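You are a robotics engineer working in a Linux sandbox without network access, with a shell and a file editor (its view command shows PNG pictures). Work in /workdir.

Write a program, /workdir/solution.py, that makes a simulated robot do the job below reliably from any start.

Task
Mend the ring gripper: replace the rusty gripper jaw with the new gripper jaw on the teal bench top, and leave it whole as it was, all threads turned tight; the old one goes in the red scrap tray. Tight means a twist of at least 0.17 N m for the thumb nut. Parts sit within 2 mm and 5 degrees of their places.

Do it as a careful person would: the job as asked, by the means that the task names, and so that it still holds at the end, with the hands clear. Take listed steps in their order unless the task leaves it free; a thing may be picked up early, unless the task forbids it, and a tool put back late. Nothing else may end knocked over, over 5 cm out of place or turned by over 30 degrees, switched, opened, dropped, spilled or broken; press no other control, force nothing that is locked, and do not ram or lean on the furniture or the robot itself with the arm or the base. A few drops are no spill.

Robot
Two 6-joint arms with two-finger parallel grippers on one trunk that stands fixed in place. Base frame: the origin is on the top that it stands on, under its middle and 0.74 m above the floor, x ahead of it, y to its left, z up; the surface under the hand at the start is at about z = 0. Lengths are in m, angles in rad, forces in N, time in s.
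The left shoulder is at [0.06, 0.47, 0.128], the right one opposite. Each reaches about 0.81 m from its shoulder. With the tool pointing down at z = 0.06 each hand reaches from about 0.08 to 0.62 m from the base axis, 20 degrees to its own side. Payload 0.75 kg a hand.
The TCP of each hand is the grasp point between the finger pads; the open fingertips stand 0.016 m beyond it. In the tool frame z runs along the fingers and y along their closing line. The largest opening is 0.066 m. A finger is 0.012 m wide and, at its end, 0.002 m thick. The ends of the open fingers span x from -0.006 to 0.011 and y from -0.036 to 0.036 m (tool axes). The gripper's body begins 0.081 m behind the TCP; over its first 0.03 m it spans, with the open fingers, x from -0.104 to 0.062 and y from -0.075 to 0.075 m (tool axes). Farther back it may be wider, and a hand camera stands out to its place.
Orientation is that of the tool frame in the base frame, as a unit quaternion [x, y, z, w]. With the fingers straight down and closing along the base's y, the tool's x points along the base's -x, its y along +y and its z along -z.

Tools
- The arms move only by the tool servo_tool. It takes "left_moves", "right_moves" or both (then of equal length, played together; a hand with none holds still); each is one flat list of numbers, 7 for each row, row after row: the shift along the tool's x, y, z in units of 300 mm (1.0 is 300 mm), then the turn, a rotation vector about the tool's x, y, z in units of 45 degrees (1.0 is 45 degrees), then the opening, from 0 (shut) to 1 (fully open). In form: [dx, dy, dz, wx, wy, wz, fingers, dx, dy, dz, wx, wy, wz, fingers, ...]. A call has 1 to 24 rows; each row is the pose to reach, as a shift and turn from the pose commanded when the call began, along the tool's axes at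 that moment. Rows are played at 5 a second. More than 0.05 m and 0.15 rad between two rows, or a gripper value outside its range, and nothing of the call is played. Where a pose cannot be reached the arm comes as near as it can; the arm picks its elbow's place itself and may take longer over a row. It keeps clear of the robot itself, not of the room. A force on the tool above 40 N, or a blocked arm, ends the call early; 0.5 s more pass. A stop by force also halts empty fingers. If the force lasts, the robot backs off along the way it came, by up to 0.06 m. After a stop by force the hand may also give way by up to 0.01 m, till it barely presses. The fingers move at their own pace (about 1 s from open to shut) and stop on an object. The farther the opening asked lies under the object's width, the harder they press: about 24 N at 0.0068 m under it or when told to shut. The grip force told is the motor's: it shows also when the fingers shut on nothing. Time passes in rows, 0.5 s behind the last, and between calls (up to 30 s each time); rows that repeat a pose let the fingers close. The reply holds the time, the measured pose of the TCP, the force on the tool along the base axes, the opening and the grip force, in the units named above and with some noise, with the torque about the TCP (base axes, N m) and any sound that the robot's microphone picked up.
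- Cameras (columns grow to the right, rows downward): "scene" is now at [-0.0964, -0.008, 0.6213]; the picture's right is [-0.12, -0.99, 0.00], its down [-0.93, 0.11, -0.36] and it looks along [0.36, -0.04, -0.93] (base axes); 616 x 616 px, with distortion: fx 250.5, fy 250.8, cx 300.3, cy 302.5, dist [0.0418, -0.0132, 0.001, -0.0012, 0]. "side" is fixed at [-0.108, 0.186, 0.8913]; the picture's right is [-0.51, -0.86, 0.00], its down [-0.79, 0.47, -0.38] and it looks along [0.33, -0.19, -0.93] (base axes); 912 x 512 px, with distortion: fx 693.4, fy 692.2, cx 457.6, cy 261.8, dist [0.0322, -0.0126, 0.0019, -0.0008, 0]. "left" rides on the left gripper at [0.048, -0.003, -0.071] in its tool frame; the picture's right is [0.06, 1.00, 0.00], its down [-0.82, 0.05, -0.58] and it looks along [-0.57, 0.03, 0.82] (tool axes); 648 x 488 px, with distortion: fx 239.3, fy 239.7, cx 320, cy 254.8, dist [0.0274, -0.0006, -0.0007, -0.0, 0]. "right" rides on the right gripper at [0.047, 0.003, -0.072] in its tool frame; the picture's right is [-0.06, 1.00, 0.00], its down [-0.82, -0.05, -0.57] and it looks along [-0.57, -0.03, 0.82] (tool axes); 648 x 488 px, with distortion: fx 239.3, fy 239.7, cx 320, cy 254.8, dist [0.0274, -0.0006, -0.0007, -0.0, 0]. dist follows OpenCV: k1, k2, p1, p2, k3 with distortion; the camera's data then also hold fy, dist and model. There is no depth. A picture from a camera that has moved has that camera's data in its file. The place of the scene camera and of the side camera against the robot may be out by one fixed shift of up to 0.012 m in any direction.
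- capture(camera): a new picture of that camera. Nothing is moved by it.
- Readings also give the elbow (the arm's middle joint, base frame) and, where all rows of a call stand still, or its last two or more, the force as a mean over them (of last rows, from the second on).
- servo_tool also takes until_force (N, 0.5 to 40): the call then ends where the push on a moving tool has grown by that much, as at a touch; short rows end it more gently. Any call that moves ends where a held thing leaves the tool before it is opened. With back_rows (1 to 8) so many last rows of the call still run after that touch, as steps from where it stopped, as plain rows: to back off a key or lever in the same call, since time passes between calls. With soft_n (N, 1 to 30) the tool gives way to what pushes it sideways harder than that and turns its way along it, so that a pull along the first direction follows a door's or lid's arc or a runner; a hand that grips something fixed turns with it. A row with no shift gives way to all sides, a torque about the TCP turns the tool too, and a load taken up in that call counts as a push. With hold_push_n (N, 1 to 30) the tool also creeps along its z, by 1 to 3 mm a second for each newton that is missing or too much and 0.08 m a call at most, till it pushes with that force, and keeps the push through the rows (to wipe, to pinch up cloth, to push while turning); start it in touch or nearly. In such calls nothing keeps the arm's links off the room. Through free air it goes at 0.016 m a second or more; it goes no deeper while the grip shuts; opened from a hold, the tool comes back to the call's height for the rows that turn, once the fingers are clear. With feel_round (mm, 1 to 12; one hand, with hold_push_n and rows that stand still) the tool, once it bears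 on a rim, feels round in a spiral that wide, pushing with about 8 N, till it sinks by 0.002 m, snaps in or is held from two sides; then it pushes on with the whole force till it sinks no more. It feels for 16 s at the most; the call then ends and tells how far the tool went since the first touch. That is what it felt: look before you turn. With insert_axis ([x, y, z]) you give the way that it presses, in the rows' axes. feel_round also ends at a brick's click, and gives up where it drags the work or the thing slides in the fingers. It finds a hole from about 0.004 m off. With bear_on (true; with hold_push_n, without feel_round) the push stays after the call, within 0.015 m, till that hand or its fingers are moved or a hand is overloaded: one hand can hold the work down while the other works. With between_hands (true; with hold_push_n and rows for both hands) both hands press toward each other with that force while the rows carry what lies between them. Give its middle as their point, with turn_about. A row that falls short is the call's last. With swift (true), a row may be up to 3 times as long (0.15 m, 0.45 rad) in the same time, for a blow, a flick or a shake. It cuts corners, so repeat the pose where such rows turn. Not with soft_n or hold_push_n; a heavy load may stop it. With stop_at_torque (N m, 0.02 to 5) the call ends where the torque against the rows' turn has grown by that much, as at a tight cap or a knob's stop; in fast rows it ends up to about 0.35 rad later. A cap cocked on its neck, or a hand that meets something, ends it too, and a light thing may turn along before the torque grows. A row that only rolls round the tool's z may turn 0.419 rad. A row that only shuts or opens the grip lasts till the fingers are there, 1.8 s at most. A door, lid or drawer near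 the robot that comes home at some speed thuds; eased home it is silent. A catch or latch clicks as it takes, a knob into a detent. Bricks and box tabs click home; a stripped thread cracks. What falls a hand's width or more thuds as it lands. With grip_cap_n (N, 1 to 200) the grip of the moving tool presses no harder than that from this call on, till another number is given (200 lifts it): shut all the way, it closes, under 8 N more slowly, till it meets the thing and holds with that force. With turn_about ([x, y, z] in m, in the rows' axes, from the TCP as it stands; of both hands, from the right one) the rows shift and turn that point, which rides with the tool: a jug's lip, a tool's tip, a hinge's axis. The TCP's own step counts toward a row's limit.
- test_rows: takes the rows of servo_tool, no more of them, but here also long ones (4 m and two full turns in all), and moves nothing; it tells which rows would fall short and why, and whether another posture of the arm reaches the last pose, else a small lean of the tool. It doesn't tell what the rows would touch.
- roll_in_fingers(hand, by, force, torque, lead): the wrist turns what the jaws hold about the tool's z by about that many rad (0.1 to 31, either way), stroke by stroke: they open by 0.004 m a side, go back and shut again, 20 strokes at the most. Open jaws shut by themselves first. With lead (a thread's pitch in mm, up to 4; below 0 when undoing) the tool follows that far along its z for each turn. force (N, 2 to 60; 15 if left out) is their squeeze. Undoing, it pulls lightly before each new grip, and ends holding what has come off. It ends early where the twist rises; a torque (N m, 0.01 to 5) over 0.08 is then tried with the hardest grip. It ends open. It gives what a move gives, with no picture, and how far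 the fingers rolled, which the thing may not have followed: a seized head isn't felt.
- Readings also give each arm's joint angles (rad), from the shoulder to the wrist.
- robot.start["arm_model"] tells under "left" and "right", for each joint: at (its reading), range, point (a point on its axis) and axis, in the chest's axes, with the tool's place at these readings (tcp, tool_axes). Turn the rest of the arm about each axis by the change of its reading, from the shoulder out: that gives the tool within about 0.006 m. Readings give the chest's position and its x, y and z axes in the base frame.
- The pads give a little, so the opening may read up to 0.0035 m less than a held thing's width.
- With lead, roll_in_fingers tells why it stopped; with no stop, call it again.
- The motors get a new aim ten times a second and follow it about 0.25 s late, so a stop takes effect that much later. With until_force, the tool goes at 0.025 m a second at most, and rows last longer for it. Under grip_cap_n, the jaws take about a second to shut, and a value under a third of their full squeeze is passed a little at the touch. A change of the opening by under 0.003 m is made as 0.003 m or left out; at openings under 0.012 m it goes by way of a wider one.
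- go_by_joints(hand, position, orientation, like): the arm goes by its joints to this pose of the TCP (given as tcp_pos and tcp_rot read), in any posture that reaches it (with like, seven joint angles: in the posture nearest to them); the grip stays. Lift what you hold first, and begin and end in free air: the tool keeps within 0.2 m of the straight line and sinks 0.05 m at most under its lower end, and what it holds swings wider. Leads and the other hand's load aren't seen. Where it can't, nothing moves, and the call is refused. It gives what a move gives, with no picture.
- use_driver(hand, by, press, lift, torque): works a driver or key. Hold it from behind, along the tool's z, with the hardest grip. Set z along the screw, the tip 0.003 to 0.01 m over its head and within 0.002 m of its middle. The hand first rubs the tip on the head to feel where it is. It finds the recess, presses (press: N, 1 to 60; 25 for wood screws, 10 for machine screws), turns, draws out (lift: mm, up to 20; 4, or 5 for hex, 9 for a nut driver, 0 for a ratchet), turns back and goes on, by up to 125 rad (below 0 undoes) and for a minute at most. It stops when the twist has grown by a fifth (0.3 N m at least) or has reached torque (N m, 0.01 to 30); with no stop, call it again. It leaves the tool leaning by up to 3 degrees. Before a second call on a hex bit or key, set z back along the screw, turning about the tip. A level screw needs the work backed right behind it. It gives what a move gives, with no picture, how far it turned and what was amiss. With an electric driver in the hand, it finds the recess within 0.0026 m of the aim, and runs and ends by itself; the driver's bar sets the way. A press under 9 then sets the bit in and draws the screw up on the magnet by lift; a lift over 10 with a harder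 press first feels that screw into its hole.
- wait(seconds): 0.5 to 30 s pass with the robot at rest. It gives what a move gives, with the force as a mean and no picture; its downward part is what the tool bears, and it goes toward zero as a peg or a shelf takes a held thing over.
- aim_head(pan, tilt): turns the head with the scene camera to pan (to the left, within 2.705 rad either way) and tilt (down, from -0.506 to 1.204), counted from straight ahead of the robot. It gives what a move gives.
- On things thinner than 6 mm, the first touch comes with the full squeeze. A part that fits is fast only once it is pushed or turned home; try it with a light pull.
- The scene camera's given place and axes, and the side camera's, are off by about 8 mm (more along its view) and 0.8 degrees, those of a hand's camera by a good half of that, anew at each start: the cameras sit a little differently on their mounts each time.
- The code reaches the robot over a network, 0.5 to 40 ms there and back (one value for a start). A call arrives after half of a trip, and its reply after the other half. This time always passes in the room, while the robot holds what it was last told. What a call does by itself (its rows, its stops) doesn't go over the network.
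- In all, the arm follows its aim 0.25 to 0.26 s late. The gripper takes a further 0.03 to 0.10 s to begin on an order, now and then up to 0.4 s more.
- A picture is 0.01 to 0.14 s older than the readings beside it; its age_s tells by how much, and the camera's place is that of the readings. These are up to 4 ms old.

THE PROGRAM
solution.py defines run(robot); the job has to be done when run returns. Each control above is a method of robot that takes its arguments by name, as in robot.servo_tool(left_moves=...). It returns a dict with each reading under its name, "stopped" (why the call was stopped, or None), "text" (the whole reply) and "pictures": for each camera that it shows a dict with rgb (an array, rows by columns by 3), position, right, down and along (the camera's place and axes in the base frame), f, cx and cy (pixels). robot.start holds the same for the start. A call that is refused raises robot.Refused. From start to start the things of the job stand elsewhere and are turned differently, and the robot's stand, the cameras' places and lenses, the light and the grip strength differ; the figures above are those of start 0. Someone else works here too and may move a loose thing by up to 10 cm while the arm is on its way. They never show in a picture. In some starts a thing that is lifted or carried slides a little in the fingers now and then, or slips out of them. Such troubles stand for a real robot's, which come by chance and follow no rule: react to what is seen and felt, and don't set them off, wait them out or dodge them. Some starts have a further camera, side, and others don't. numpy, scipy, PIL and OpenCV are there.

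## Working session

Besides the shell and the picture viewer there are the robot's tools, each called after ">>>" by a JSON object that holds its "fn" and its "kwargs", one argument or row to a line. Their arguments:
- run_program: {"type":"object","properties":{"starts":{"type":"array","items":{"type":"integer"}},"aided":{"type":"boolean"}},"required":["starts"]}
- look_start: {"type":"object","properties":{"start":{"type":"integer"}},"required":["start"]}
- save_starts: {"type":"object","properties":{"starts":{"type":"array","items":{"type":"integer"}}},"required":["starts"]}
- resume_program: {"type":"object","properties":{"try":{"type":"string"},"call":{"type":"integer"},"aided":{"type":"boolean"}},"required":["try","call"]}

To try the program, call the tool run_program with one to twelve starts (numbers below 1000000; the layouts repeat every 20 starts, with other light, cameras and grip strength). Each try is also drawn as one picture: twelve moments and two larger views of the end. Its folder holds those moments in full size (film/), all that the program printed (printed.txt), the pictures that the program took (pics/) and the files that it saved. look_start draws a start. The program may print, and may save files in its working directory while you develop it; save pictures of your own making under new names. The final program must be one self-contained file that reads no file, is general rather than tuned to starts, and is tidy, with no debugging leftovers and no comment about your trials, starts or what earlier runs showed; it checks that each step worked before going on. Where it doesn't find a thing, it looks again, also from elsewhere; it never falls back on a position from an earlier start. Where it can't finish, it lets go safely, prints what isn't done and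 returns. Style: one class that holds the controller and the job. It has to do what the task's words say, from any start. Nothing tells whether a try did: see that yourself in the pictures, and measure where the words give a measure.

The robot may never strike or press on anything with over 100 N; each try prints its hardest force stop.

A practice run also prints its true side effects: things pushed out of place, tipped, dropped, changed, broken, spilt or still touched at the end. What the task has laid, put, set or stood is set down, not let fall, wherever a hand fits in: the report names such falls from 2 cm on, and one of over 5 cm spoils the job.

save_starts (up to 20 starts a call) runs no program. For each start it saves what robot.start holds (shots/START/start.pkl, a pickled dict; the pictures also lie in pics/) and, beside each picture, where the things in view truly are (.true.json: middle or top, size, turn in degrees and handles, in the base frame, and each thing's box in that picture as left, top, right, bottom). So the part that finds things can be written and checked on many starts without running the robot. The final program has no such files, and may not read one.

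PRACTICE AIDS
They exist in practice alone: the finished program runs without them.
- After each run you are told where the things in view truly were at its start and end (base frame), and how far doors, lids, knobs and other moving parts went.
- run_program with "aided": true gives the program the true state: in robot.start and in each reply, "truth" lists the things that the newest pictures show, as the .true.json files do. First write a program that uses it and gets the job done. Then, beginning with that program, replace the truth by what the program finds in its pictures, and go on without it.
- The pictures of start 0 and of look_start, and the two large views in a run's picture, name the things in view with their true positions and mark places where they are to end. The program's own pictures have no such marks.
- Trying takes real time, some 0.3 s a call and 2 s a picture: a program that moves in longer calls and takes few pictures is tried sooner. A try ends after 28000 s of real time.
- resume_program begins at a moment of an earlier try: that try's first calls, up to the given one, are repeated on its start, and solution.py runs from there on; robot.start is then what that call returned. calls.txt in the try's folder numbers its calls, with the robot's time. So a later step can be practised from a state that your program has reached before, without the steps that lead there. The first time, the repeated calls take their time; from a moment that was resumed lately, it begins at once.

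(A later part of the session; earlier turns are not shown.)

```bash
cd /workdir && ls && wc -l core.py dbg.py dev.py solution.py
```

```text
__pycache__
an1.py
an2.py
an3.py
an4.py
an5.py
an6.py
an7.py
an8.py
an9.py
core.py
dbg.py
dev.py
fing.pkl
fitgeo.py
kin.pkl
layouts.txt
mont.py
pics
runs
shots
solution.py
start0
v
vis.py
  543 core.py
   59 dbg.py
   82 dev.py
   28 solution.py
  712 total
```

```bash
cd /workdir && cat core.py
```

```text
"""Replace the rusty jaw of the ring gripper."""
import itertools
from types import SimpleNamespace as Record

import cv2
import numpy as np
from numpy.linalg import inv, norm

MM, DEG = 0.001, np.pi / 180
HANDS = ('left', 'right')

# ---- The robot ------------------------------------------------------------------------------
JOINTS = [0, 1, 3, 4, 5, 6]                                 # the readings that belong to real joints
FRICTION = np.array([2, 16, 7.5, 1.5, 4.5, 3.5]) * 1e-3     # lag of a moving joint behind its aim
JERK = np.array([1.3, 3, 2.5, 1.5, 2, 2.5]) * 1e-3          # scatter of a joint's small steps
FULL_OPENING = 66 * MM
FINGER = np.array([[9.1, 0.19, 15.5], [-0.89, -0.11, 14.74],        # corners of a finger's outline:
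                   [15.34, 17.73, -20], [-15.8, 3.99, -25]]) * MM   # two at the tip, two farther up

# ---- The ring gripper, in its own frame -----------------------------------------------------
STUDS = [45 * MM * np.array([np.cos(a), np.sin(a)]) for a in np.radians([90, 210, 330])]
SLOTS = np.radians([30, 150, 270])
PLATE_TOP, JAW_SEAT, COVER_SEAT, RING_SEAT, NUT_SEAT = 9.4 * MM, 42 * MM, 60 * MM, 65 * MM, 69 * MM


class Trouble(Exception):
    """A step of the job did not work and could not be put right."""


# ---- Poses ----------------------------------------------------------------------------------
def frame(place=(0, 0, 0), turn=(0, 0, 0)):
    pose = np.eye(4)
    pose[:3, :3] = cv2.Rodrigues(np.array(turn, float))[0]
    pose[:3, 3] = place
    return pose


def standing(x, y, z=0.0, yaw=0.0):
    return frame((x, y, z), (0, 0, yaw))


def pointing_down(place, yaw):
    """Tool pose with the fingers down and the hand's camera looking toward yaw."""
    return frame(place, (0, 0, yaw)) @ np.diag([-1.0, 1, -1, 1])


def turn_of(pose):
    r = pose[:3, :3]
    axis = np.array([r[2, 1] - r[1, 2], r[0, 2] - r[2, 0], r[1, 0] - r[0, 1]]) / 2
    sine, cosine = norm(axis), (np.trace(r) - 1) / 2
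    if cosine < -0.9:
        return cv2.Rodrigues(r)[0].ravel()
    return axis * (np.arctan2(sine, cosine) / sine if sine > 1e-9 else 1)


def yaw_of(pose):
    return np.arctan2(pose[1, 0], pose[0, 0])


def tilt_of(pose):
    return np.arccos(np.clip(pose[2, 2], -1, 1))


def wrapped(angle, period=2 * np.pi):
    return (angle + period / 2) % period - period / 2


def gap(pose, goal):
    """Shift and turn, in the axes of the common frame, that take pose to goal."""
    return np.r_[goal[:3, 3] - pose[:3, 3], turn_of(goal @ inv(pose))]


def nudged(pose, step):
    moved = frame(turn=step[3:]) @ pose
    moved[:3, 3] = pose[:3, 3] + step[:3]
    return moved


def lifted(pose, height):
    return frame((0, 0, height)) @ pose


def placed(pose, points):
    return np.asarray(points) @ pose[:3, :3].T + pose[:3, 3]


def spread(shift, turn, axes=np.eye(4)):
    """Covariance of a pose from its standard deviations along and about the given axes."""
    both = np.kron(np.eye(2), axes[:3, :3])
    return both @ np.diag(np.r_[np.broadcast_to(shift, 3), np.broadcast_to(turn, 3)] ** 2) @ both.T


# ---- Shapes: edges to look for in pictures, and solids that hide them -------------------------
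def circle(x, y, z, radius, count, dark=0):
    """Edge points as rows of place, direction and darker side (1 inside, -1 outside, 0 unknown)."""
    a = np.arange(count) * 2 * np.pi / count
    zero = np.zeros(count)
    return np.c_[x + radius * np.cos(a), y + radius * np.sin(a), zero + z, -np.sin(a), np.cos(a), zero, zero + dark]


def line(start, end, count, dark=0):
    start, way = np.array(start, float), np.subtract(end, start)
    along = (np.arange(count)[:, None] + 0.5) / count
    return np.c_[start + way * along, np.tile(np.r_[way / norm(way), dark], (count, 1))]


def rectangle(x0, x1, y0, y1, z, pitch, margin=0.0):
    corners = np.array([(x0, y0, z), (x1, y0, z), (x1, y1, z), (x0, y1, z)], float)
    sides = []
    for start, end in zip(corners, np.roll(corners, -1, 0)):
        length = norm(end - start)
        trim = (end - start) * margin / length
        sides.append(line(start + trim, end - trim, max(2, round((length - 2 * margin) / pitch))))
    return np.vstack(sides)


def shape(edges, tubes=(), boxes=(), round_sides=()):
    """Takes millimetres. A tube is x, y, z0, z1, outer and inner radius; a box is x0, x1, y0, y1, z0, z1."""
    edges = np.vstack(edges)
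    edges[:, :3] *= MM
    return Record(edges=edges, tubes=np.array(tubes, float).reshape(-1, 6) * MM,
                  boxes=np.array(boxes, float).reshape(-1, 6) * MM,
                  round_sides=np.array(round_sides, float).reshape(-1, 5) * MM)


def outline(form, eye):
    """The edges of a shape, with the outlines of its round sides as they look from eye."""
    edges = [form.edges]
    for x, y, z0, z1, radius in form.round_sides:
        bearing = np.arctan2(eye[1] - y, eye[0] - x)
        half = np.arccos(min(1.0, radius / max(np.hypot(eye[0] - x, eye[1] - y), 1e-6)))
        for a in (bearing - half, bearing + half):
            foot = np.array([x + radius * np.cos(a), y + radius * np.sin(a), 0])
            edges.append(line(foot + (0, 0, z0), foot + (0, 0, z1), max(2, round((z1 - z0) / (2 * MM)))))
    return np.vstack(edges)


def hidden(points, eye, form, skin=0.25 * MM):
    """Which points a shape hides from eye; all in the shape's frame."""
    ray = eye - points
    ray[np.abs(ray) < 1e-9] = 1e-9
    covered = np.zeros(len(points), bool)
    for x, y, z0, z1, outer, inner in form.tubes:
        cuts = (np.array([[z0 + skin], [z1 - skin]]) - points[:, 2]) / ray[:, 2]
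        enter, leave = np.maximum(cuts.min(0), 0), np.minimum(cuts.max(0), 1)
        start, way = points[:, :2] - (x, y), ray[:, :2]
        nearest = np.clip(-(start * way).sum(1) / (way * way).sum(1), enter, leave)
        radii = norm(start + way * np.array([nearest, enter, leave])[..., None], axis=2)
        covered |= (leave > enter) & (radii[0] < outer - skin) & (radii.max(0) > inner + skin * (inner > 0))
    for box in form.boxes:
        cuts = (np.array([box[0::2] + skin, box[1::2] - skin])[:, None] - points) / ray
        covered |= np.minimum(cuts.max(0).min(1), 1) > np.maximum(cuts.min(0).max(1), 0)
    return covered


def make_shapes():
    studs = np.array(STUDS) / MM
    screws = list(itertools.product((-54.3, 54.3), (-68.4, 68.4)))
    body = shape(
        [rectangle(-66.4, 66.4, -80.44, 80.44, 9.4, 5.5, 8)] + [circle(x, y, 11.9, 5.15, 10, 1) for x, y in screws],
        tubes=[(0, 0, 9.4, 52, 55, 0)])
    cover = shape([circle(0, 0, 24, 18.3, 30)], tubes=[(0, 0, 0, 5, 55, 18.3), (0, 0, 5, 24, 21.8, 18.3)])
    ring = shape([circle(0, 0, 4, 55, 80), circle(0, 0, 20, 25.87, 30)],
                 tubes=[(0, 0, 0, 4, 55, 22.3), (0, 0, 4, 20, 25.8, 22.3)])
    nut = shape([circle(0, 0, 34, 10.82, 24), circle(0, 0, 34, 2.9, 10, 1)],
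                tubes=[(0, 0, 20, 34, 10.8, 0), (0, 0, 0, 20, 6.5, 0)])
    jaw = shape([rectangle(-16.5, 16.5, -7, 7, 16, 2)], boxes=[(-16.5, 16.5, -7, 7, 0, 16)])
    return dict(body=body, cover=cover, ring=ring, nut=nut, jaw=jaw)


SHAPES = make_shapes()


# ---- Pictures -------------------------------------------------------------------------------
def make_view(picture):
    pose = np.eye(4)
    pose[:3] = np.c_[picture['right'], picture['down'], picture['along'], picture['position']]
    matrix = np.array([[picture['f'], 0, picture['cx']], [0, picture.get('fy', picture['f']), picture['cy']], [0, 0, 1]])
    rgb = np.asarray(picture['rgb'], np.uint8)
    return Record(rgb=rgb, tone=cv2.GaussianBlur(np.sqrt(rgb.astype(np.float32) + 4), (0, 0), 0.5),
                  pose=frame(pose[:3, 3], turn_of(pose)), matrix=matrix, dist=np.array(picture.get('dist', np.zeros(5))),
                  blind=np.zeros(rgb.shape[:2], bool))


def pixels(view, points):
    seen = placed(inv(view.pose), points)
    x, y = np.moveaxis(seen[..., :2] / np.maximum(seen[..., 2:], 1e-3), -1, 0)
    r2 = np.minimum(x * x + y * y, 5)
    k1, k2, p1, p2, k3 = view.dist
    radial = 1 + r2 * (k1 + r2 * (k2 + r2 * k3))
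    bent = np.stack([x * radial + 2 * p1 * x * y + p2 * (r2 + 2 * x * x),
                     y * radial + 2 * p2 * x * y + p1 * (r2 + 2 * y * y)], -1)
    return bent * view.matrix.diagonal()[:2] + view.matrix[:2, 2]


def on_level(view, spots, height):
    """Where the rays through these pixels meet a level plane."""
    flat = cv2.undistortPoints(np.array(spots, float).reshape(-1, 1, 2), view.matrix, view.dist).reshape(-1, 2)
    rays = np.c_[flat, np.ones(len(flat))] @ view.pose[:3, :3].T
    return view.pose[:3, 3] + rays * (height - view.pose[2, 3]) / np.minimum(rays[:, 2:], -1e-3)


def in_sight(view, spots, margin=3):
    height, width = view.blind.shape
    inside = ((spots >= margin) & (spots < (width - margin, height - margin))).all(-1)
    inside[inside] = ~view.blind[spots[inside, 1].astype(int), spots[inside, 0].astype(int)]
    return inside


def visible_edges(view, parts, pose, blockers=()):
    """Edge points of rigidly joined parts [(shape, pose within the whole)] that the view should show."""
    eye, rows = view.pose[:3, 3], []
    for form, within in parts:
        where = pose @ within
        edges = outline(form, placed(inv(where), eye))
        rows.append(np.c_[placed(where, edges[:, :3]), edges[:, 3:6] @ where[:3, :3].T, edges[:, 6]])
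    rows = np.vstack(rows)
    rows = rows[in_sight(view, pixels(view, rows[:, :3]))]
    for form, where in [(form, pose @ within) for form, within in parts] + list(blockers):
        back = inv(where)
        rows = rows[~hidden(placed(back, rows[:, :3]), placed(back, eye), form)]
    spots = pixels(view, rows[:, :3])
    along = pixels(view, rows[:, :3] + 1e-4 * rows[:, 3:6]) - spots
    across = along[:, ::-1] * (-1, 1) / np.maximum(norm(along, axis=1, keepdims=True), 1e-9)
    return Record(points=rows[:, :3], spots=spots, across=across, dark=rows[:, 6])


def find_edges(view, edges, reach):
    """How far across each expected edge the picture's edge lies, and whether there is one."""
    steps = np.arange(-reach - 1, reach + 1.01, 0.5)
    along = edges.across[:, None, ::-1] * (-1, 1)
    rays = edges.spots[:, None] + steps[:, None] * edges.across[:, None]
    profile = sum(cv2.remap(view.tone, (rays + side * along).astype(np.float32), None, cv2.INTER_LINEAR,
                            borderMode=cv2.BORDER_REPLICATE) for side in (-1, 0, 1)) / 3
    change = profile[:, 2:] - profile[:, :-2]
    strength = norm(change, axis=2)
    middle, steps = strength[:, 1:-1], steps[2:-2]
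    peak = (middle >= strength[:, :-2]) & (middle > strength[:, 2:]) & (middle > 0.25)
    peak &= change[:, 1:-1].sum(2) * edges.dark[:, None] >= 0
    score = peak * np.minimum(middle, 1.2) * np.exp(-(steps / reach) ** 2)
    best, row = score.argmax(1), np.arange(len(score))
    before, top, after = strength[row, best], strength[row, best + 1], strength[row, best + 2]
    offset = steps[best] + 0.25 * (before - after) / np.minimum(before - 2 * top + after, -1e-6)
    found = score.max(1) > 0
    return np.where(found, offset, 0), found


def fit_pose(view, parts, guess, doubt, blockers=(), reaches=(6, 4, 3, 2, 2), start=None):
    """Pose of rigidly joined parts that best explains the picture's edges, given a guess and its covariance."""
    pose = guess if start is None else start
    result = Record(pose=pose, doubt=doubt, share=0.0, count=0)
    for reach in reaches:
        edges = visible_edges(view, parts, pose, blockers)
        if len(edges.points) < 8:
            return Record(pose=guess, doubt=doubt, share=0.0, count=0)
        offset, found = find_edges(view, edges, reach)
        pull = np.stack([((pixels(view, edges.points + 1e-5 * axis) - edges.spots) * edges.across).sum(1)
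                         for axis in np.eye(3)], 1) / 1e-5
        slope = np.c_[pull, np.cross(edges.points - pose[:3, 3], pull)]
        drift, step = gap(guess, pose), np.zeros(6)
        for scale in (reach / 2, reach / 3, reach / 5, reach / 5):
            weight = found / (1 + ((offset - slope @ step) / scale) ** 2) / 0.7 ** 2
            knowledge = slope.T @ (slope * weight[:, None]) + inv(doubt)
            step = np.linalg.solve(knowledge, slope.T @ (weight * offset) - inv(doubt) @ drift)
        pose = nudged(pose, step)
        matched = found & (np.abs(offset - slope @ step) < 0.8)
        result = Record(pose=pose, doubt=inv(knowledge), share=matched.mean(), count=int(matched.sum()))
    return result


def best_shift(view, edges, reach):
    """The shift in pixels, within reach, that lays the expected edges best on the picture's, and its score."""
    smooth = cv2.GaussianBlur(view.tone, (0, 0), 1.3)
    slopes = [np.pad(cv2.Sobel(smooth, -1, *order) / 8 * ~view.blind[..., None], ((reach, reach), (reach, reach), (0, 0)))
              for order in ((1, 0), (0, 1))]
    score = np.zeros((2 * reach + 1, 2 * reach + 1), np.float32)
    for (u, v), (nu, nv) in zip(edges.spots.round().astype(int), edges.across.astype(np.float32)):
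        gx, gy = (slope[v:v + 2 * reach + 1, u:u + 2 * reach + 1] for slope in slopes)
        score += np.clip(norm(nu * gx + nv * gy, axis=2) - norm(nu * gy - nv * gx, axis=2), 0, 0.5)
    best = np.unravel_index(score.argmax(), score.shape)
    return np.array(best[::-1]) - reach, score.max() / max(len(edges.spots), 1)


def finger_corners(opening, side):
    return (FINGER + (0, opening / 2, 0)) * (1, side, 1)


def finger_shape(opening):
    edges = []
    for side in (1, -1):
        near, far, top, inner = finger_corners(opening, side) / MM
        edges += [line(near + 0.1 * (top - near), near + 0.75 * (top - near), 14, -side),
                  line(near + 0.2 * (far - near), near + 0.8 * (far - near), 5, side),
                  line(far + 0.05 * (inner - far), inner, 16, side)]
    return shape(edges)


def mask_fingers(view, tool, opening):
    """Marks the part of a hand camera's picture that the fingers may cover."""
    mask = np.zeros(view.blind.shape, np.uint8)
    for side in (1, -1):
        near, far, top, inner = pixels(view, placed(tool, finger_corners(opening, side)))
        shoulder = near + 0.62 * (top - near)
        beyond = (side * 900, -25)
        polygon = [near, shoulder, shoulder + beyond, shoulder + (side * 900, 600), far + 4 * (inner - far), far]
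        cv2.fillPoly(mask, [np.round(polygon).astype(np.int32)], 1)
    view.blind = cv2.dilate(mask, np.ones((7, 7), np.uint8)) > 0


# ---- Arm kinematics ---------------------------------------------------------------------------
def forward(arm, angles):
    """Tool pose that the motors report at these angles, and its derivative by them."""
    pose, axes, points = np.eye(4), [], []
    for axis, point, change in zip(arm.axes, arm.points, angles - arm.rest_angles):
        axes.append(pose[:3, :3] @ axis)
        points.append(placed(pose, point))
        joint = frame(turn=axis * change)
        joint[:3, 3] = point - joint[:3, :3] @ point
        pose = pose @ joint
    pose = pose @ arm.rest_pose
    return pose, np.vstack([np.cross(axes, pose[:3, 3] - np.array(points)).T, np.transpose(axes)])


def inverse(arm, goal, angles):
    """Angles near the given ones at which the motors report goal, or None."""
    angles = np.array(angles, float)
    for _ in range(30):
        pose, slope = forward(arm, angles)
        miss = gap(pose, goal)
        if np.abs(miss).max() < 2e-5:
            return angles
        step = np.linalg.solve(slope.T @ slope + 1e-6 * np.eye(6), slope.T @ miss)
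        angles += step * min(1.0, 0.4 / np.abs(step).max())
    return None


def true_tool(arm, angles):
    """Where the tool really is at these joint readings, by what has been learnt about the arm."""
    return arm.base @ forward(arm, angles + arm.offsets)[0]


def angles_for(arm, goal):
    """Joint readings that put the tool truly at goal, elbow up and well within the limits, or None."""
    goal = inv(arm.base) @ goal
    angles = arm.rest_angles.copy()
    ahead, aim = arm.rest_pose[:2, 3] - arm.points[0, :2], goal[:2, 3] - arm.points[0, :2]
    angles[0] += arm.axes[0, 2] * wrapped(np.arctan2(aim[1], aim[0]) - np.arctan2(ahead[1], ahead[0]))
    angles[1:5] = 0.4, 1.3, 0.0, 1.45
    pose, slope = forward(arm, angles)
    angles[5] += slope[5, 5] * wrapped(np.arctan2(goal[1, 1], goal[0, 1]) - np.arctan2(pose[1, 1], pose[0, 1]))
    angles = inverse(arm, goal, angles)
    if angles is None:
        return None
    angles = wrapped(angles - arm.offsets)
    return angles if (angles > arm.limits[:, 0] + 0.08).all() and (angles < arm.limits[:, 1] - 0.08).all() else None


class RingGripperRepair:
    """The controller of both arms and the job they do."""

    def __init__(self, robot):
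        self.robot = robot
        self.reading = robot.start
        self.arms = {hand: self.make_arm(hand) for hand in HANDS}
        self.read(robot.start)
        self.fixture = np.eye(4)
        self.mounted = {}

    # ---- Readings and calibration ---------------------------------------------------------------
    def make_arm(self, hand):
        start = self.robot.start
        model = start['arm_model'][hand]
        chest = frame(start['chest position'])
        chest[:3, :3] = np.transpose(start['chest axes'])
        tool = frame(model['tcp'])
        tool[:3, :3] = np.transpose(model['tool_axes'])
        rest = chest @ tool
        axes = np.array(model['axis'])[JOINTS] @ chest[:3, :3].T
        rest = frame(rest[:3, 3], turn_of(rest))
        mount = inv(rest) @ make_view(start['pictures'][hand]).pose
        return Record(hand=hand, axes=axes / norm(axes, axis=1, keepdims=True),
                      points=placed(chest, np.array(model['point'])[JOINTS]),
                      rest_angles=np.array(model['at'])[JOINTS], rest_pose=rest, limits=np.array(model['range'])[JOINTS],
                      offsets=np.zeros(6), base=np.eye(4), mount=mount, slack=np.zeros(6), grip=1.0, calibrated=False,
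                      doubt=np.diag(np.r_[np.array([1, 1, 1, 2.5, 2.5, 2.5]) * DEG, [15 * MM] * 2, 2 * MM, [0.2 * DEG] * 2, 2 * DEG,
                                          [0.7 * MM] * 3, [0.3 * DEG] * 3] ** 2), held=None)

    def read(self, reply):
        self.reading = reply
        for hand, arm in self.arms.items():
            x, y, z, w = reply[hand + '_tcp_rot']
            sine = norm((x, y, z))
            pose = frame(reply[hand + '_tcp_pos'], np.array((x, y, z)) * 2 * np.arctan2(sine, w) / max(sine, 1e-9))
            arm.encoders = np.array(reply[hand + '_joint angles'])[JOINTS]
            angles = inverse(arm, pose, arm.encoders)
            arm.angles = arm.encoders if angles is None or np.abs(angles - arm.encoders).max() > 0.03 else angles
            arm.opening = reply[hand + '_width']
        return reply

    def tool(self, arm):
        return true_tool(arm, arm.angles)

    def snapshot(self, arm):
        """A picture from the hand's camera, placed where the arm's readings say it is."""
        view = make_view(self.robot.capture(camera=arm.hand)['pictures'][arm.hand])
        view.pose = self.tool(arm) @ arm.mount
        view.tool = self.tool(arm)
        mask_fingers(view, view.tool, arm.opening)
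        return view

    def find_mount(self, arm, view):
        """Measures, from the outline of the open fingers, how the camera sits on the hand."""
        view = Record(**vars(view))
        view.pose, view.blind = np.eye(4), np.zeros_like(view.blind)
        fingers = [(finger_shape(arm.opening), inv(arm.mount))]
        fit = fit_pose(view, fingers, np.eye(4), spread(5 * MM, 0.5 * DEG), reaches=(25, 18, 12, 8, 5, 3, 2, 2))
        if fit.share > 0.75:
            arm.mount = arm.mount @ inv(fit.pose)
        return fit

    def assembly(self):
        return [(SHAPES['body'], np.eye(4))] + list(self.mounted.values())

    def locate(self, arm, view, blockers=(), learn=True, loose=1.0):
        """Corrects the pose of a hand's picture by the ring gripper in it, and learns the arm's errors from that."""
        _, slope = forward(arm, arm.angles + arm.offsets)
        tool, centre = view.tool, self.fixture[:3, 3]

        def about_fixture(point, axes=np.eye(4)):
            lever = np.eye(6)
            lever[:3, 3:] = np.cross(np.eye(3), centre - point).T
            return lever @ np.kron(np.eye(2), axes[:3, :3])

        effect = np.hstack([about_fixture(tool[:3, 3], arm.base) @ slope, about_fixture(arm.base[:3, 3]),
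                            about_fixture(view.pose[:3, 3], view.pose)])
        at_tool = about_fixture(tool[:3, 3])
        doubt = effect @ arm.doubt @ effect.T + at_tool @ spread(0.7 * MM * loose, 0.2 * DEG * loose) @ at_tool.T
        starts, reaches = [None], (5, 3, 2, 2)
        if not arm.calibrated:
            starts = []
            for yaw in np.radians([0, -5, 5]):
                turned = self.fixture @ standing(0, 0, 0, yaw)
                edges = visible_edges(view, self.assembly(), turned, blockers)
                if len(edges.points) > 30:
                    middle = edges.spots.mean(0)
                    here, there = on_level(view, [middle, middle + best_shift(view, edges, 55)[0]], 50 * MM)
                    starts.append(frame(there - here) @ turned)
            reaches = (12, 9, 6, 4, 3, 2, 2)
        fits = [fit_pose(view, self.assembly(), self.fixture, doubt, blockers, reaches, start) for start in starts]
        fit = max(fits, key=lambda one: one.count, default=None)
        view.fit = fit
        if fit is None or fit.share < 0.6 or fit.count < 40:
            return False
        correction = self.fixture @ inv(fit.pose)
        view.pose, view.tool = correction @ view.pose, correction @ view.tool
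        if learn:
            gain = arm.doubt @ effect.T @ inv(doubt)
            change = gain @ gap(self.fixture, correction @ self.fixture)
            arm.doubt = arm.doubt - gain @ (doubt - fit.doubt) @ gain.T
            arm.offsets = arm.offsets + change[:6]
            arm.base = nudged(arm.base, change[6:12])
            arm.mount = arm.mount @ frame(change[12:15], change[15:])
            view.tool = view.pose @ inv(arm.mount)
        view.correction = view.tool @ inv(self.tool(arm))
        return True

    # ---- Moving ---------------------------------------------------------------------------------
    def play(self, arm, aims, **options):
        """Sends joint aims as rows of the tool's pose, and keeps track of how far each aim leads its joint."""
        reply = self.reading
        for first in range(0, len(aims), 24):
            batch = aims[first:first + 24]
            back = inv(forward(arm, arm.angles + arm.slack)[0])
            rows = []
            for aim in batch:
                step = back @ forward(arm, aim)[0]
                rows += [*(step[:3, 3] / 0.3), *(turn_of(step) / (np.pi / 4)), arm.grip]
            reply = self.read(self.robot.servo_tool(**{arm.hand + '_moves': [float(x) for x in rows]}, **options))
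            arm.slack = batch[-1] - arm.angles
            if reply['stopped']:
                arm.slack = np.zeros(6)
                break
        return reply

    def run_joints(self, arm, path, pace=30 * MM, **options):
        """Moves through joint angles, leading each moving joint by its friction."""
        aims, before, lead = [], arm.angles, arm.slack
        for angles in path:
            travel = angles - before
            new_lead = np.where(np.abs(travel) > 5e-4, np.sign(travel) * FRICTION, lead)
            start, end = before + lead, angles + new_lead
            marks = [forward(arm, start + (end - start) * part)[0] for part in np.linspace(0, 1, 5)]
            lengths = np.array([[norm(gap(a, b)[:3]) / pace, norm(gap(a, b)[3:]) / 0.12] for a, b in zip(marks, marks[1:])])
            count = max(1, int(np.ceil(4 * lengths.max())))
            aims += [start + (end - start) * (i + 1) / count for i in range(count)]
            before, lead = angles, new_lead
        start = arm.angles
        reply = self.play(arm, aims, **options)
        moved = np.abs(arm.angles - start) > 4 * FRICTION
        arm.slack = np.where(moved, np.clip(arm.slack, lead - 2 * JERK, lead + 2 * JERK), arm.slack)
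        return reply

    def go(self, arm, goal, pace=30 * MM, **options):
        """Moves the tool to goal in about a straight line."""
        angles = angles_for(arm, goal)
        if angles is None:
            raise Trouble(f'the {arm.hand} hand cannot reach {np.round(goal[:3, 3], 3)}')
        start, path = self.tool(arm)[:3, 3], []
        count = int(norm(goal[:3, 3] - start) / (30 * MM))
        for part in np.arange(1, count + 1) / (count + 1):
            between = arm.angles + (angles - arm.angles) * part
            pose = true_tool(arm, between)
            pose[:3, 3] = start + (goal[:3, 3] - start) * part
            straight = inverse(arm, inv(arm.base) @ pose, between + arm.offsets)
            path.append(between if straight is None else straight - arm.offsets)
        return self.run_joints(arm, path + [angles], pace, **options)

    def trim(self, arm, goal, tolerance, point=(0, 0, 0), tries=8):
        """Brings a point of the tool within tolerance (shift and turn, base axes) of its place at goal.

        Joints stick and slip, so each step uses only those that help more than they scatter.
        """
        aim = goal @ frame(point)
        for attempt in range(tries + 1):
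            tool = self.tool(arm)
            miss = gap(tool @ frame(point), aim) / tolerance
            if np.abs(miss).max() < 1 or attempt == tries:
                return np.abs(miss).max() < 1
            slope = np.kron(np.eye(2), arm.base[:3, :3]) @ forward(arm, arm.angles + arm.offsets)[1]
            slope[:3] += np.cross(slope[3:].T, tool[:3, :3] @ point).T
            slope /= np.reshape(tolerance, (6, 1))
            scatter = norm(slope, axis=0) * JERK
            options = []
            for chosen in itertools.product((False, True), repeat=6):
                if any(chosen):
                    step = np.zeros(6)
                    step[list(chosen)] = np.linalg.lstsq(slope[:, chosen], miss, rcond=None)[0]
                    options.append((norm(miss - slope @ step) ** 2 + norm(scatter[list(chosen)]) ** 2, step))
            self.run_joints(arm, [arm.angles + min(options, key=lambda option: option[0])[1]])

    def set_fingers(self, arm, opening, **options):
        arm.grip = float(np.clip(opening / FULL_OPENING, 0, 1))
        return self.play(arm, [arm.angles + arm.slack] * 2, **options)
```

```bash
cd /workdir && cat dbg.py && cat solution.py && cat dev.py
```

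```text
from core import *
import core, pickle
from dev import Log, load
np.set_printoptions(suppress=True,precision=2,linewidth=200)
def g6(a,b):
    g=gap(a,b); return np.r_[g[:3]*1e3,np.degrees(g[3:])]
def draw(view,items,s=2,blockers=()):
    im=cv2.resize(view.rgb[...,::-1],None,fx=s,fy=s,interpolation=cv2.INTER_CUBIC)
    for k,(parts,pose) in enumerate(items):
        bl=list(blockers)+[(f,p@w) for j,(ps,p) in enumerate(items) if j!=k for f,w in ps]
        e=visible_edges(view,parts,pose,bl)
        if not len(e.spots): continue
        off,found=find_edges(view,e,2)
        for u,ok in zip(e.spots,found&(abs(off)<.8)): cv2.circle(im,tuple(((u+.5)*s-.5).round().astype(int)),1,(0,255,0) if ok else (255,0,255),-1)
    return im
def truth(r,name): return [t for t in r['truth'] if t['name']==name]
def force(j,arm): return np.array(j.reading.get(arm.hand+'_mean force',j.reading[arm.hand+'_contact_force']))
def short(r): return ' | '.join(l for l in r['text'].split('\n') if not l.startswith(('left_','right_','chest','head','time_s','left joints','right joints')))
def setup(robot):
    j=RingGripperRepair(Log(robot))
    c=truth(robot.start,'guard ring')[0]['centre']; j.fixture=standing(c[0],c[1])
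    j.mounted={'cover':(SHAPES['cover'],standing(0,0,COVER_SEAT)),'ring':(SHAPES['ring'],standing(0,0,RING_SEAT))}
    for i,p in enumerate(STUDS): j.mounted[f'nut {i}']=(SHAPES['nut'],standing(*p,NUT_SEAT))
    return j,np.array([c[0],c[1],0])
def calib(j,C,hand='left'):
    arm=j.arms[hand];sg=1 if hand=='left' else -1;other=j.arms['right' if hand=='left' else 'left']
    j.go(other,pointing_down([.25,-sg*.36,.24],0))
    for k,(off,yaw) in enumerate((((0,.06,.18),-1.3),((-.02,0,.16),-.1),((0,0,.15),-2.2),((0,.13,.13),-1.5))):
        j.go(arm,pointing_down(C+np.array(off)*(1,sg,1),sg*yaw))
        v=j.snapshot(arm)
        if k==0:
            f=j.find_mount(arm,v);print('mount',f.share,arm.mount[:3,3]*1e3);v=j.snapshot(arm)
        t=v.tool;ok=j.locate(arm,v);arm.calibrated=arm.calibrated or (ok and k>=1)
        print('cal',ok,round(v.fit.share,2),v.fit.count,g6(t,v.tool))
    return arm
def roll(j,arm,by,rise=0.0,**kw):
    sl=forward(arm,arm.angles)[1];a0=arm.angles+arm.slack;d=np.zeros(6);d[5]=by*np.sign(sl[5,5]);d[1]=rise/sl[2,1]
    n=int(np.ceil(abs(by)/(.4 if rise==0 else .14)))
    return j.play(arm,[a0+d*(i+1)/n for i in range(n)],**kw)
def nut_truth(r,p):
    t=truth(r,'thumb nut')
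    if not t: return None
    t=min(t,key=lambda t:norm(np.array(t['centre'][:2])-p[:2]));return t['centre'],t['yaw'],t['tilt']
def save(j,name):
    st={k:v for k,v in vars(j).items() if k not in('robot',)}
    pickle.dump(st,open(f'ck_{name}.pkl','wb'));print('CHECKPOINT',name,'call',j.robot.n)
def restore(robot,path,n0=0,cls=None):
    cls=cls or RingGripperRepair
    j=cls.__new__(cls);vars(j).update(pickle.load(open('/workdir/runs/'+path,'rb')));j.robot=Log(robot);j.robot.n=n0
    return j
def helpers(j,arm):
    C=j.fixture[:3,3];R=j.robot
    def look(tag, **kw):
        v = j.snapshot(arm); t = v.tool; ok = j.locate(arm, v, **kw)
        print(tag, ok, round(v.fit.share, 2), v.fit.count, 'corr', g6(t, v.tool), 'tool', (v.tool[:3, 3] - C) * 1e3, 'w', arm.opening)
        R.mark('view', (tag, v.pose, v.tool, arm.opening)); return v
    def st(tag,p=None):
        print('  ', tag, j.reading['time_s'], j.reading['stopped'] or '', short(j.reading), (j.tool(arm)[:3, 3] - C) * 1e3, 'sl', (arm.slack * 1e3).round(), 'w', arm.opening, 'F', force(j,arm).round(), 'tq', j.reading[arm.hand+'_wrist_torque'][2], nut_truth(j.reading, p) if p is not None else '')
    return look,st
import sys; sys.path.insert(0, '/workdir')
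from dbg import *
def run(robot):
    j, C = setup(robot); arm = calib(j, C); R = j.robot; look, st = helpers(j, arm)
    tol = np.r_[.6 * MM, .6 * MM, 1.5 * MM, [.7 * DEG] * 3]
    for i, spot in ((0, (0.2, 0.16)), (1, (0.16, 0.16)), (2, (0.12, 0.16))):
        goal = pointing_down(C + [*STUDS[i], 0.102], -3.6); p = goal[:3, 3]
        j.set_fingers(arm, 0.036)
        j.go(arm, lifted(goal, .04)); j.go(arm, lifted(goal, .022)); look('above')
        j.go(arm, goal); j.trim(arm, goal, tol); v = look('at'); j.trim(arm, goal, tol)
        j.mounted.pop(f'nut {i}')
        for k in range(20):
            j.set_fingers(arm, 0)
            roll(j, arm, 4.4)
            z = j.tool(arm)[2, 3]; a = arm.angles + arm.slack; b = a.copy(); b[1] = arm.angles[1] - FRICTION[1] - 0.02
            j.play(arm, [b])
            if k > 6 and i == 0: R.capture(camera='left'); st('pull', p)
            if j.tool(arm)[2, 3] - z > 0.004: break
            j.play(arm, [a])
            j.set_fingers(arm, 0.031); roll(j, arm, -4.4)
        print('strokes', k + 1); look('off')
        j.go(arm, pointing_down(C + [*STUDS[i], 0.125], -1.2)); look('up'); save(j, f'nut{i}')
        j.go(arm, pointing_down(C + [*STUDS[i], 0.15], -1.2)); look('up')
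        j.go(arm, pointing_down([*spot, 0.15], -1.2)); j.go(arm, pointing_down([*spot, 0.045], -1.2)); look('low'); st('low')
        j.go(arm, pointing_down([*spot, 0.028], -1.2), pace=.005); st('down'); look('down')
        j.set_fingers(arm, 0.036); j.go(arm, pointing_down([*spot, 0.07], -1.2)); look('left'); j.go(arm, pointing_down([*spot, 0.15], -1.2))
    j.set_fingers(arm, 0.066)
    j.go(arm, pointing_down(C + [0, 0, .15], -1.2)); look('bare'); save(j, 'nutsoff')
"""Development helpers (logging proxy, kinematics)."""
import numpy as np, pickle, time
from scipy.spatial.transform import Rotation as Rot

class Log:
    def __init__(s, robot):
        s._r = robot; s.start = robot.start; s.Refused = robot.Refused
        s.f = open('log.pkl', 'wb'); s.n = 0; s.note = None
        pickle.dump(('start', {}, robot.start, None), s.f)
    def mark(s, kind, data):
        pickle.dump(('mark', kind, data, None), s.f); s.f.flush()
    def __getattr__(s, name):
        fn = getattr(s._r, name)
        def call(**kw):
            r = fn(**kw); s.n += 1
            pickle.dump((name, kw, r, s.note), s.f); s.f.flush()
            return r
        return call

def load(path):
    out = []
    with open(path + '/log.pkl', 'rb') as f:
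        while True:
            try: out.append(pickle.load(f))
            except EOFError: return out

IDX = [0, 1, 3, 4, 5, 6]
class Kin:
    def __init__(s, start, h):
        m = start['arm_model'][h]
        s.q0 = np.array(m['at'])[IDX]; s.pt = np.array(m['point'])[IDX] + start['chest position']
        s.ax = np.array(m['axis'])[IDX]; s.ax /= np.linalg.norm(s.ax, axis=1)[:, None]
        s.T0 = np.eye(4); s.T0[:3, :3] = Rot.from_matrix(np.array(m['tool_axes']).T).as_matrix(); s.T0[:3, 3] = np.array(m['tcp']) + start['chest position']
    def fk(s, q, jac=False):
        T = np.eye(4); A = []; P = []
        for i in range(6):
            A.append(T[:3, :3] @ s.ax[i]); P.append(T[:3, :3] @ s.pt[i] + T[:3, 3])
            E = np.eye(4); E[:3, :3] = Rot.from_rotvec(s.ax[i] * (q[i] - s.q0[i])).as_matrix(); E[:3, 3] = s.pt[i] - E[:3, :3] @ s.pt[i]
            T = T @ E
        T = T @ s.T0
        if not jac: return T
        A = np.array(A)
        return T, np.vstack([np.cross(A, T[:3, 3] - np.array(P)).T, A.T])
    def ik(s, T, q):
        q = np.array(q, float)
        for _ in range(50):
            F, J = s.fk(q, True)
            e = np.r_[T[:3, 3] - F[:3, 3], Rot.from_matrix(T[:3, :3] @ F[:3, :3].T).as_rotvec()]
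            d = np.linalg.solve(J.T @ J + 1e-6 * np.eye(6), J.T @ e)
            q += d * min(1, 0.3 / max(1e-9, np.abs(d).max()))
            if np.abs(d).max() < 1e-7: break
        return q

def pose(r, h):
    T = np.eye(4); T[:3, :3] = Rot.from_quat(r[h + '_tcp_rot']).as_matrix(); T[:3, 3] = r[h + '_tcp_pos']; return T
def down(p, yaw, pitch=0.0):
    T = np.eye(4); T[:3, 3] = p
    T[:3, :3] = Rot.from_euler('z', yaw).as_matrix() @ Rot.from_euler('y', -pitch).as_matrix() @ np.diag([-1., 1, -1]); return T

class Drv:
    def __init__(s, robot):
        s.r = Log(robot); s.last = robot.start; s.grip = {'left': 1., 'right': 1.}
        s.kin = {h: Kin(robot.start, h) for h in s.grip}
        s.cmd = {h: pose(robot.start, h) for h in s.grip}
    def q(s, h): return np.array(s.last[h + '_joint angles'])[IDX]
    def rows(s, h, Ts, **kw):
        rows = []
        for T in Ts:
            D = np.linalg.inv(s.cmd[h]) @ T
            rows += list(D[:3, 3] / 0.3) + list(Rot.from_matrix(D[:3, :3]).as_rotvec() / (np.pi / 4)) + [s.grip[h]]
        s.cmd[h] = Ts[-1]; s.r.note = (h, Ts[-1])
        s.last = s.r.servo_tool(**{h + '_moves': [float(x) for x in rows]}, **kw)
        return s.last
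    def move(s, h, T, step=0.03, hold=0, **kw):
        C = s.cmd[h]; d = T[:3, 3] - C[:3, 3]; w = Rot.from_matrix(T[:3, :3] @ C[:3, :3].T).as_rotvec()
        n = int(max(1, np.ceil(np.linalg.norm(d) / step), np.ceil(np.linalg.norm(w) / 0.12)))
        Ts = []
        for i in range(1, n + 1):
            X = np.eye(4); X[:3, 3] = C[:3, 3] + d * i / n; X[:3, :3] = Rot.from_rotvec(w * i / n).as_matrix() @ C[:3, :3]; Ts.append(X)
        Ts += [Ts[-1]] * hold
        for i in range(0, len(Ts), 24): r = s.rows(h, Ts[i:i + 24], **kw)
        return r
```

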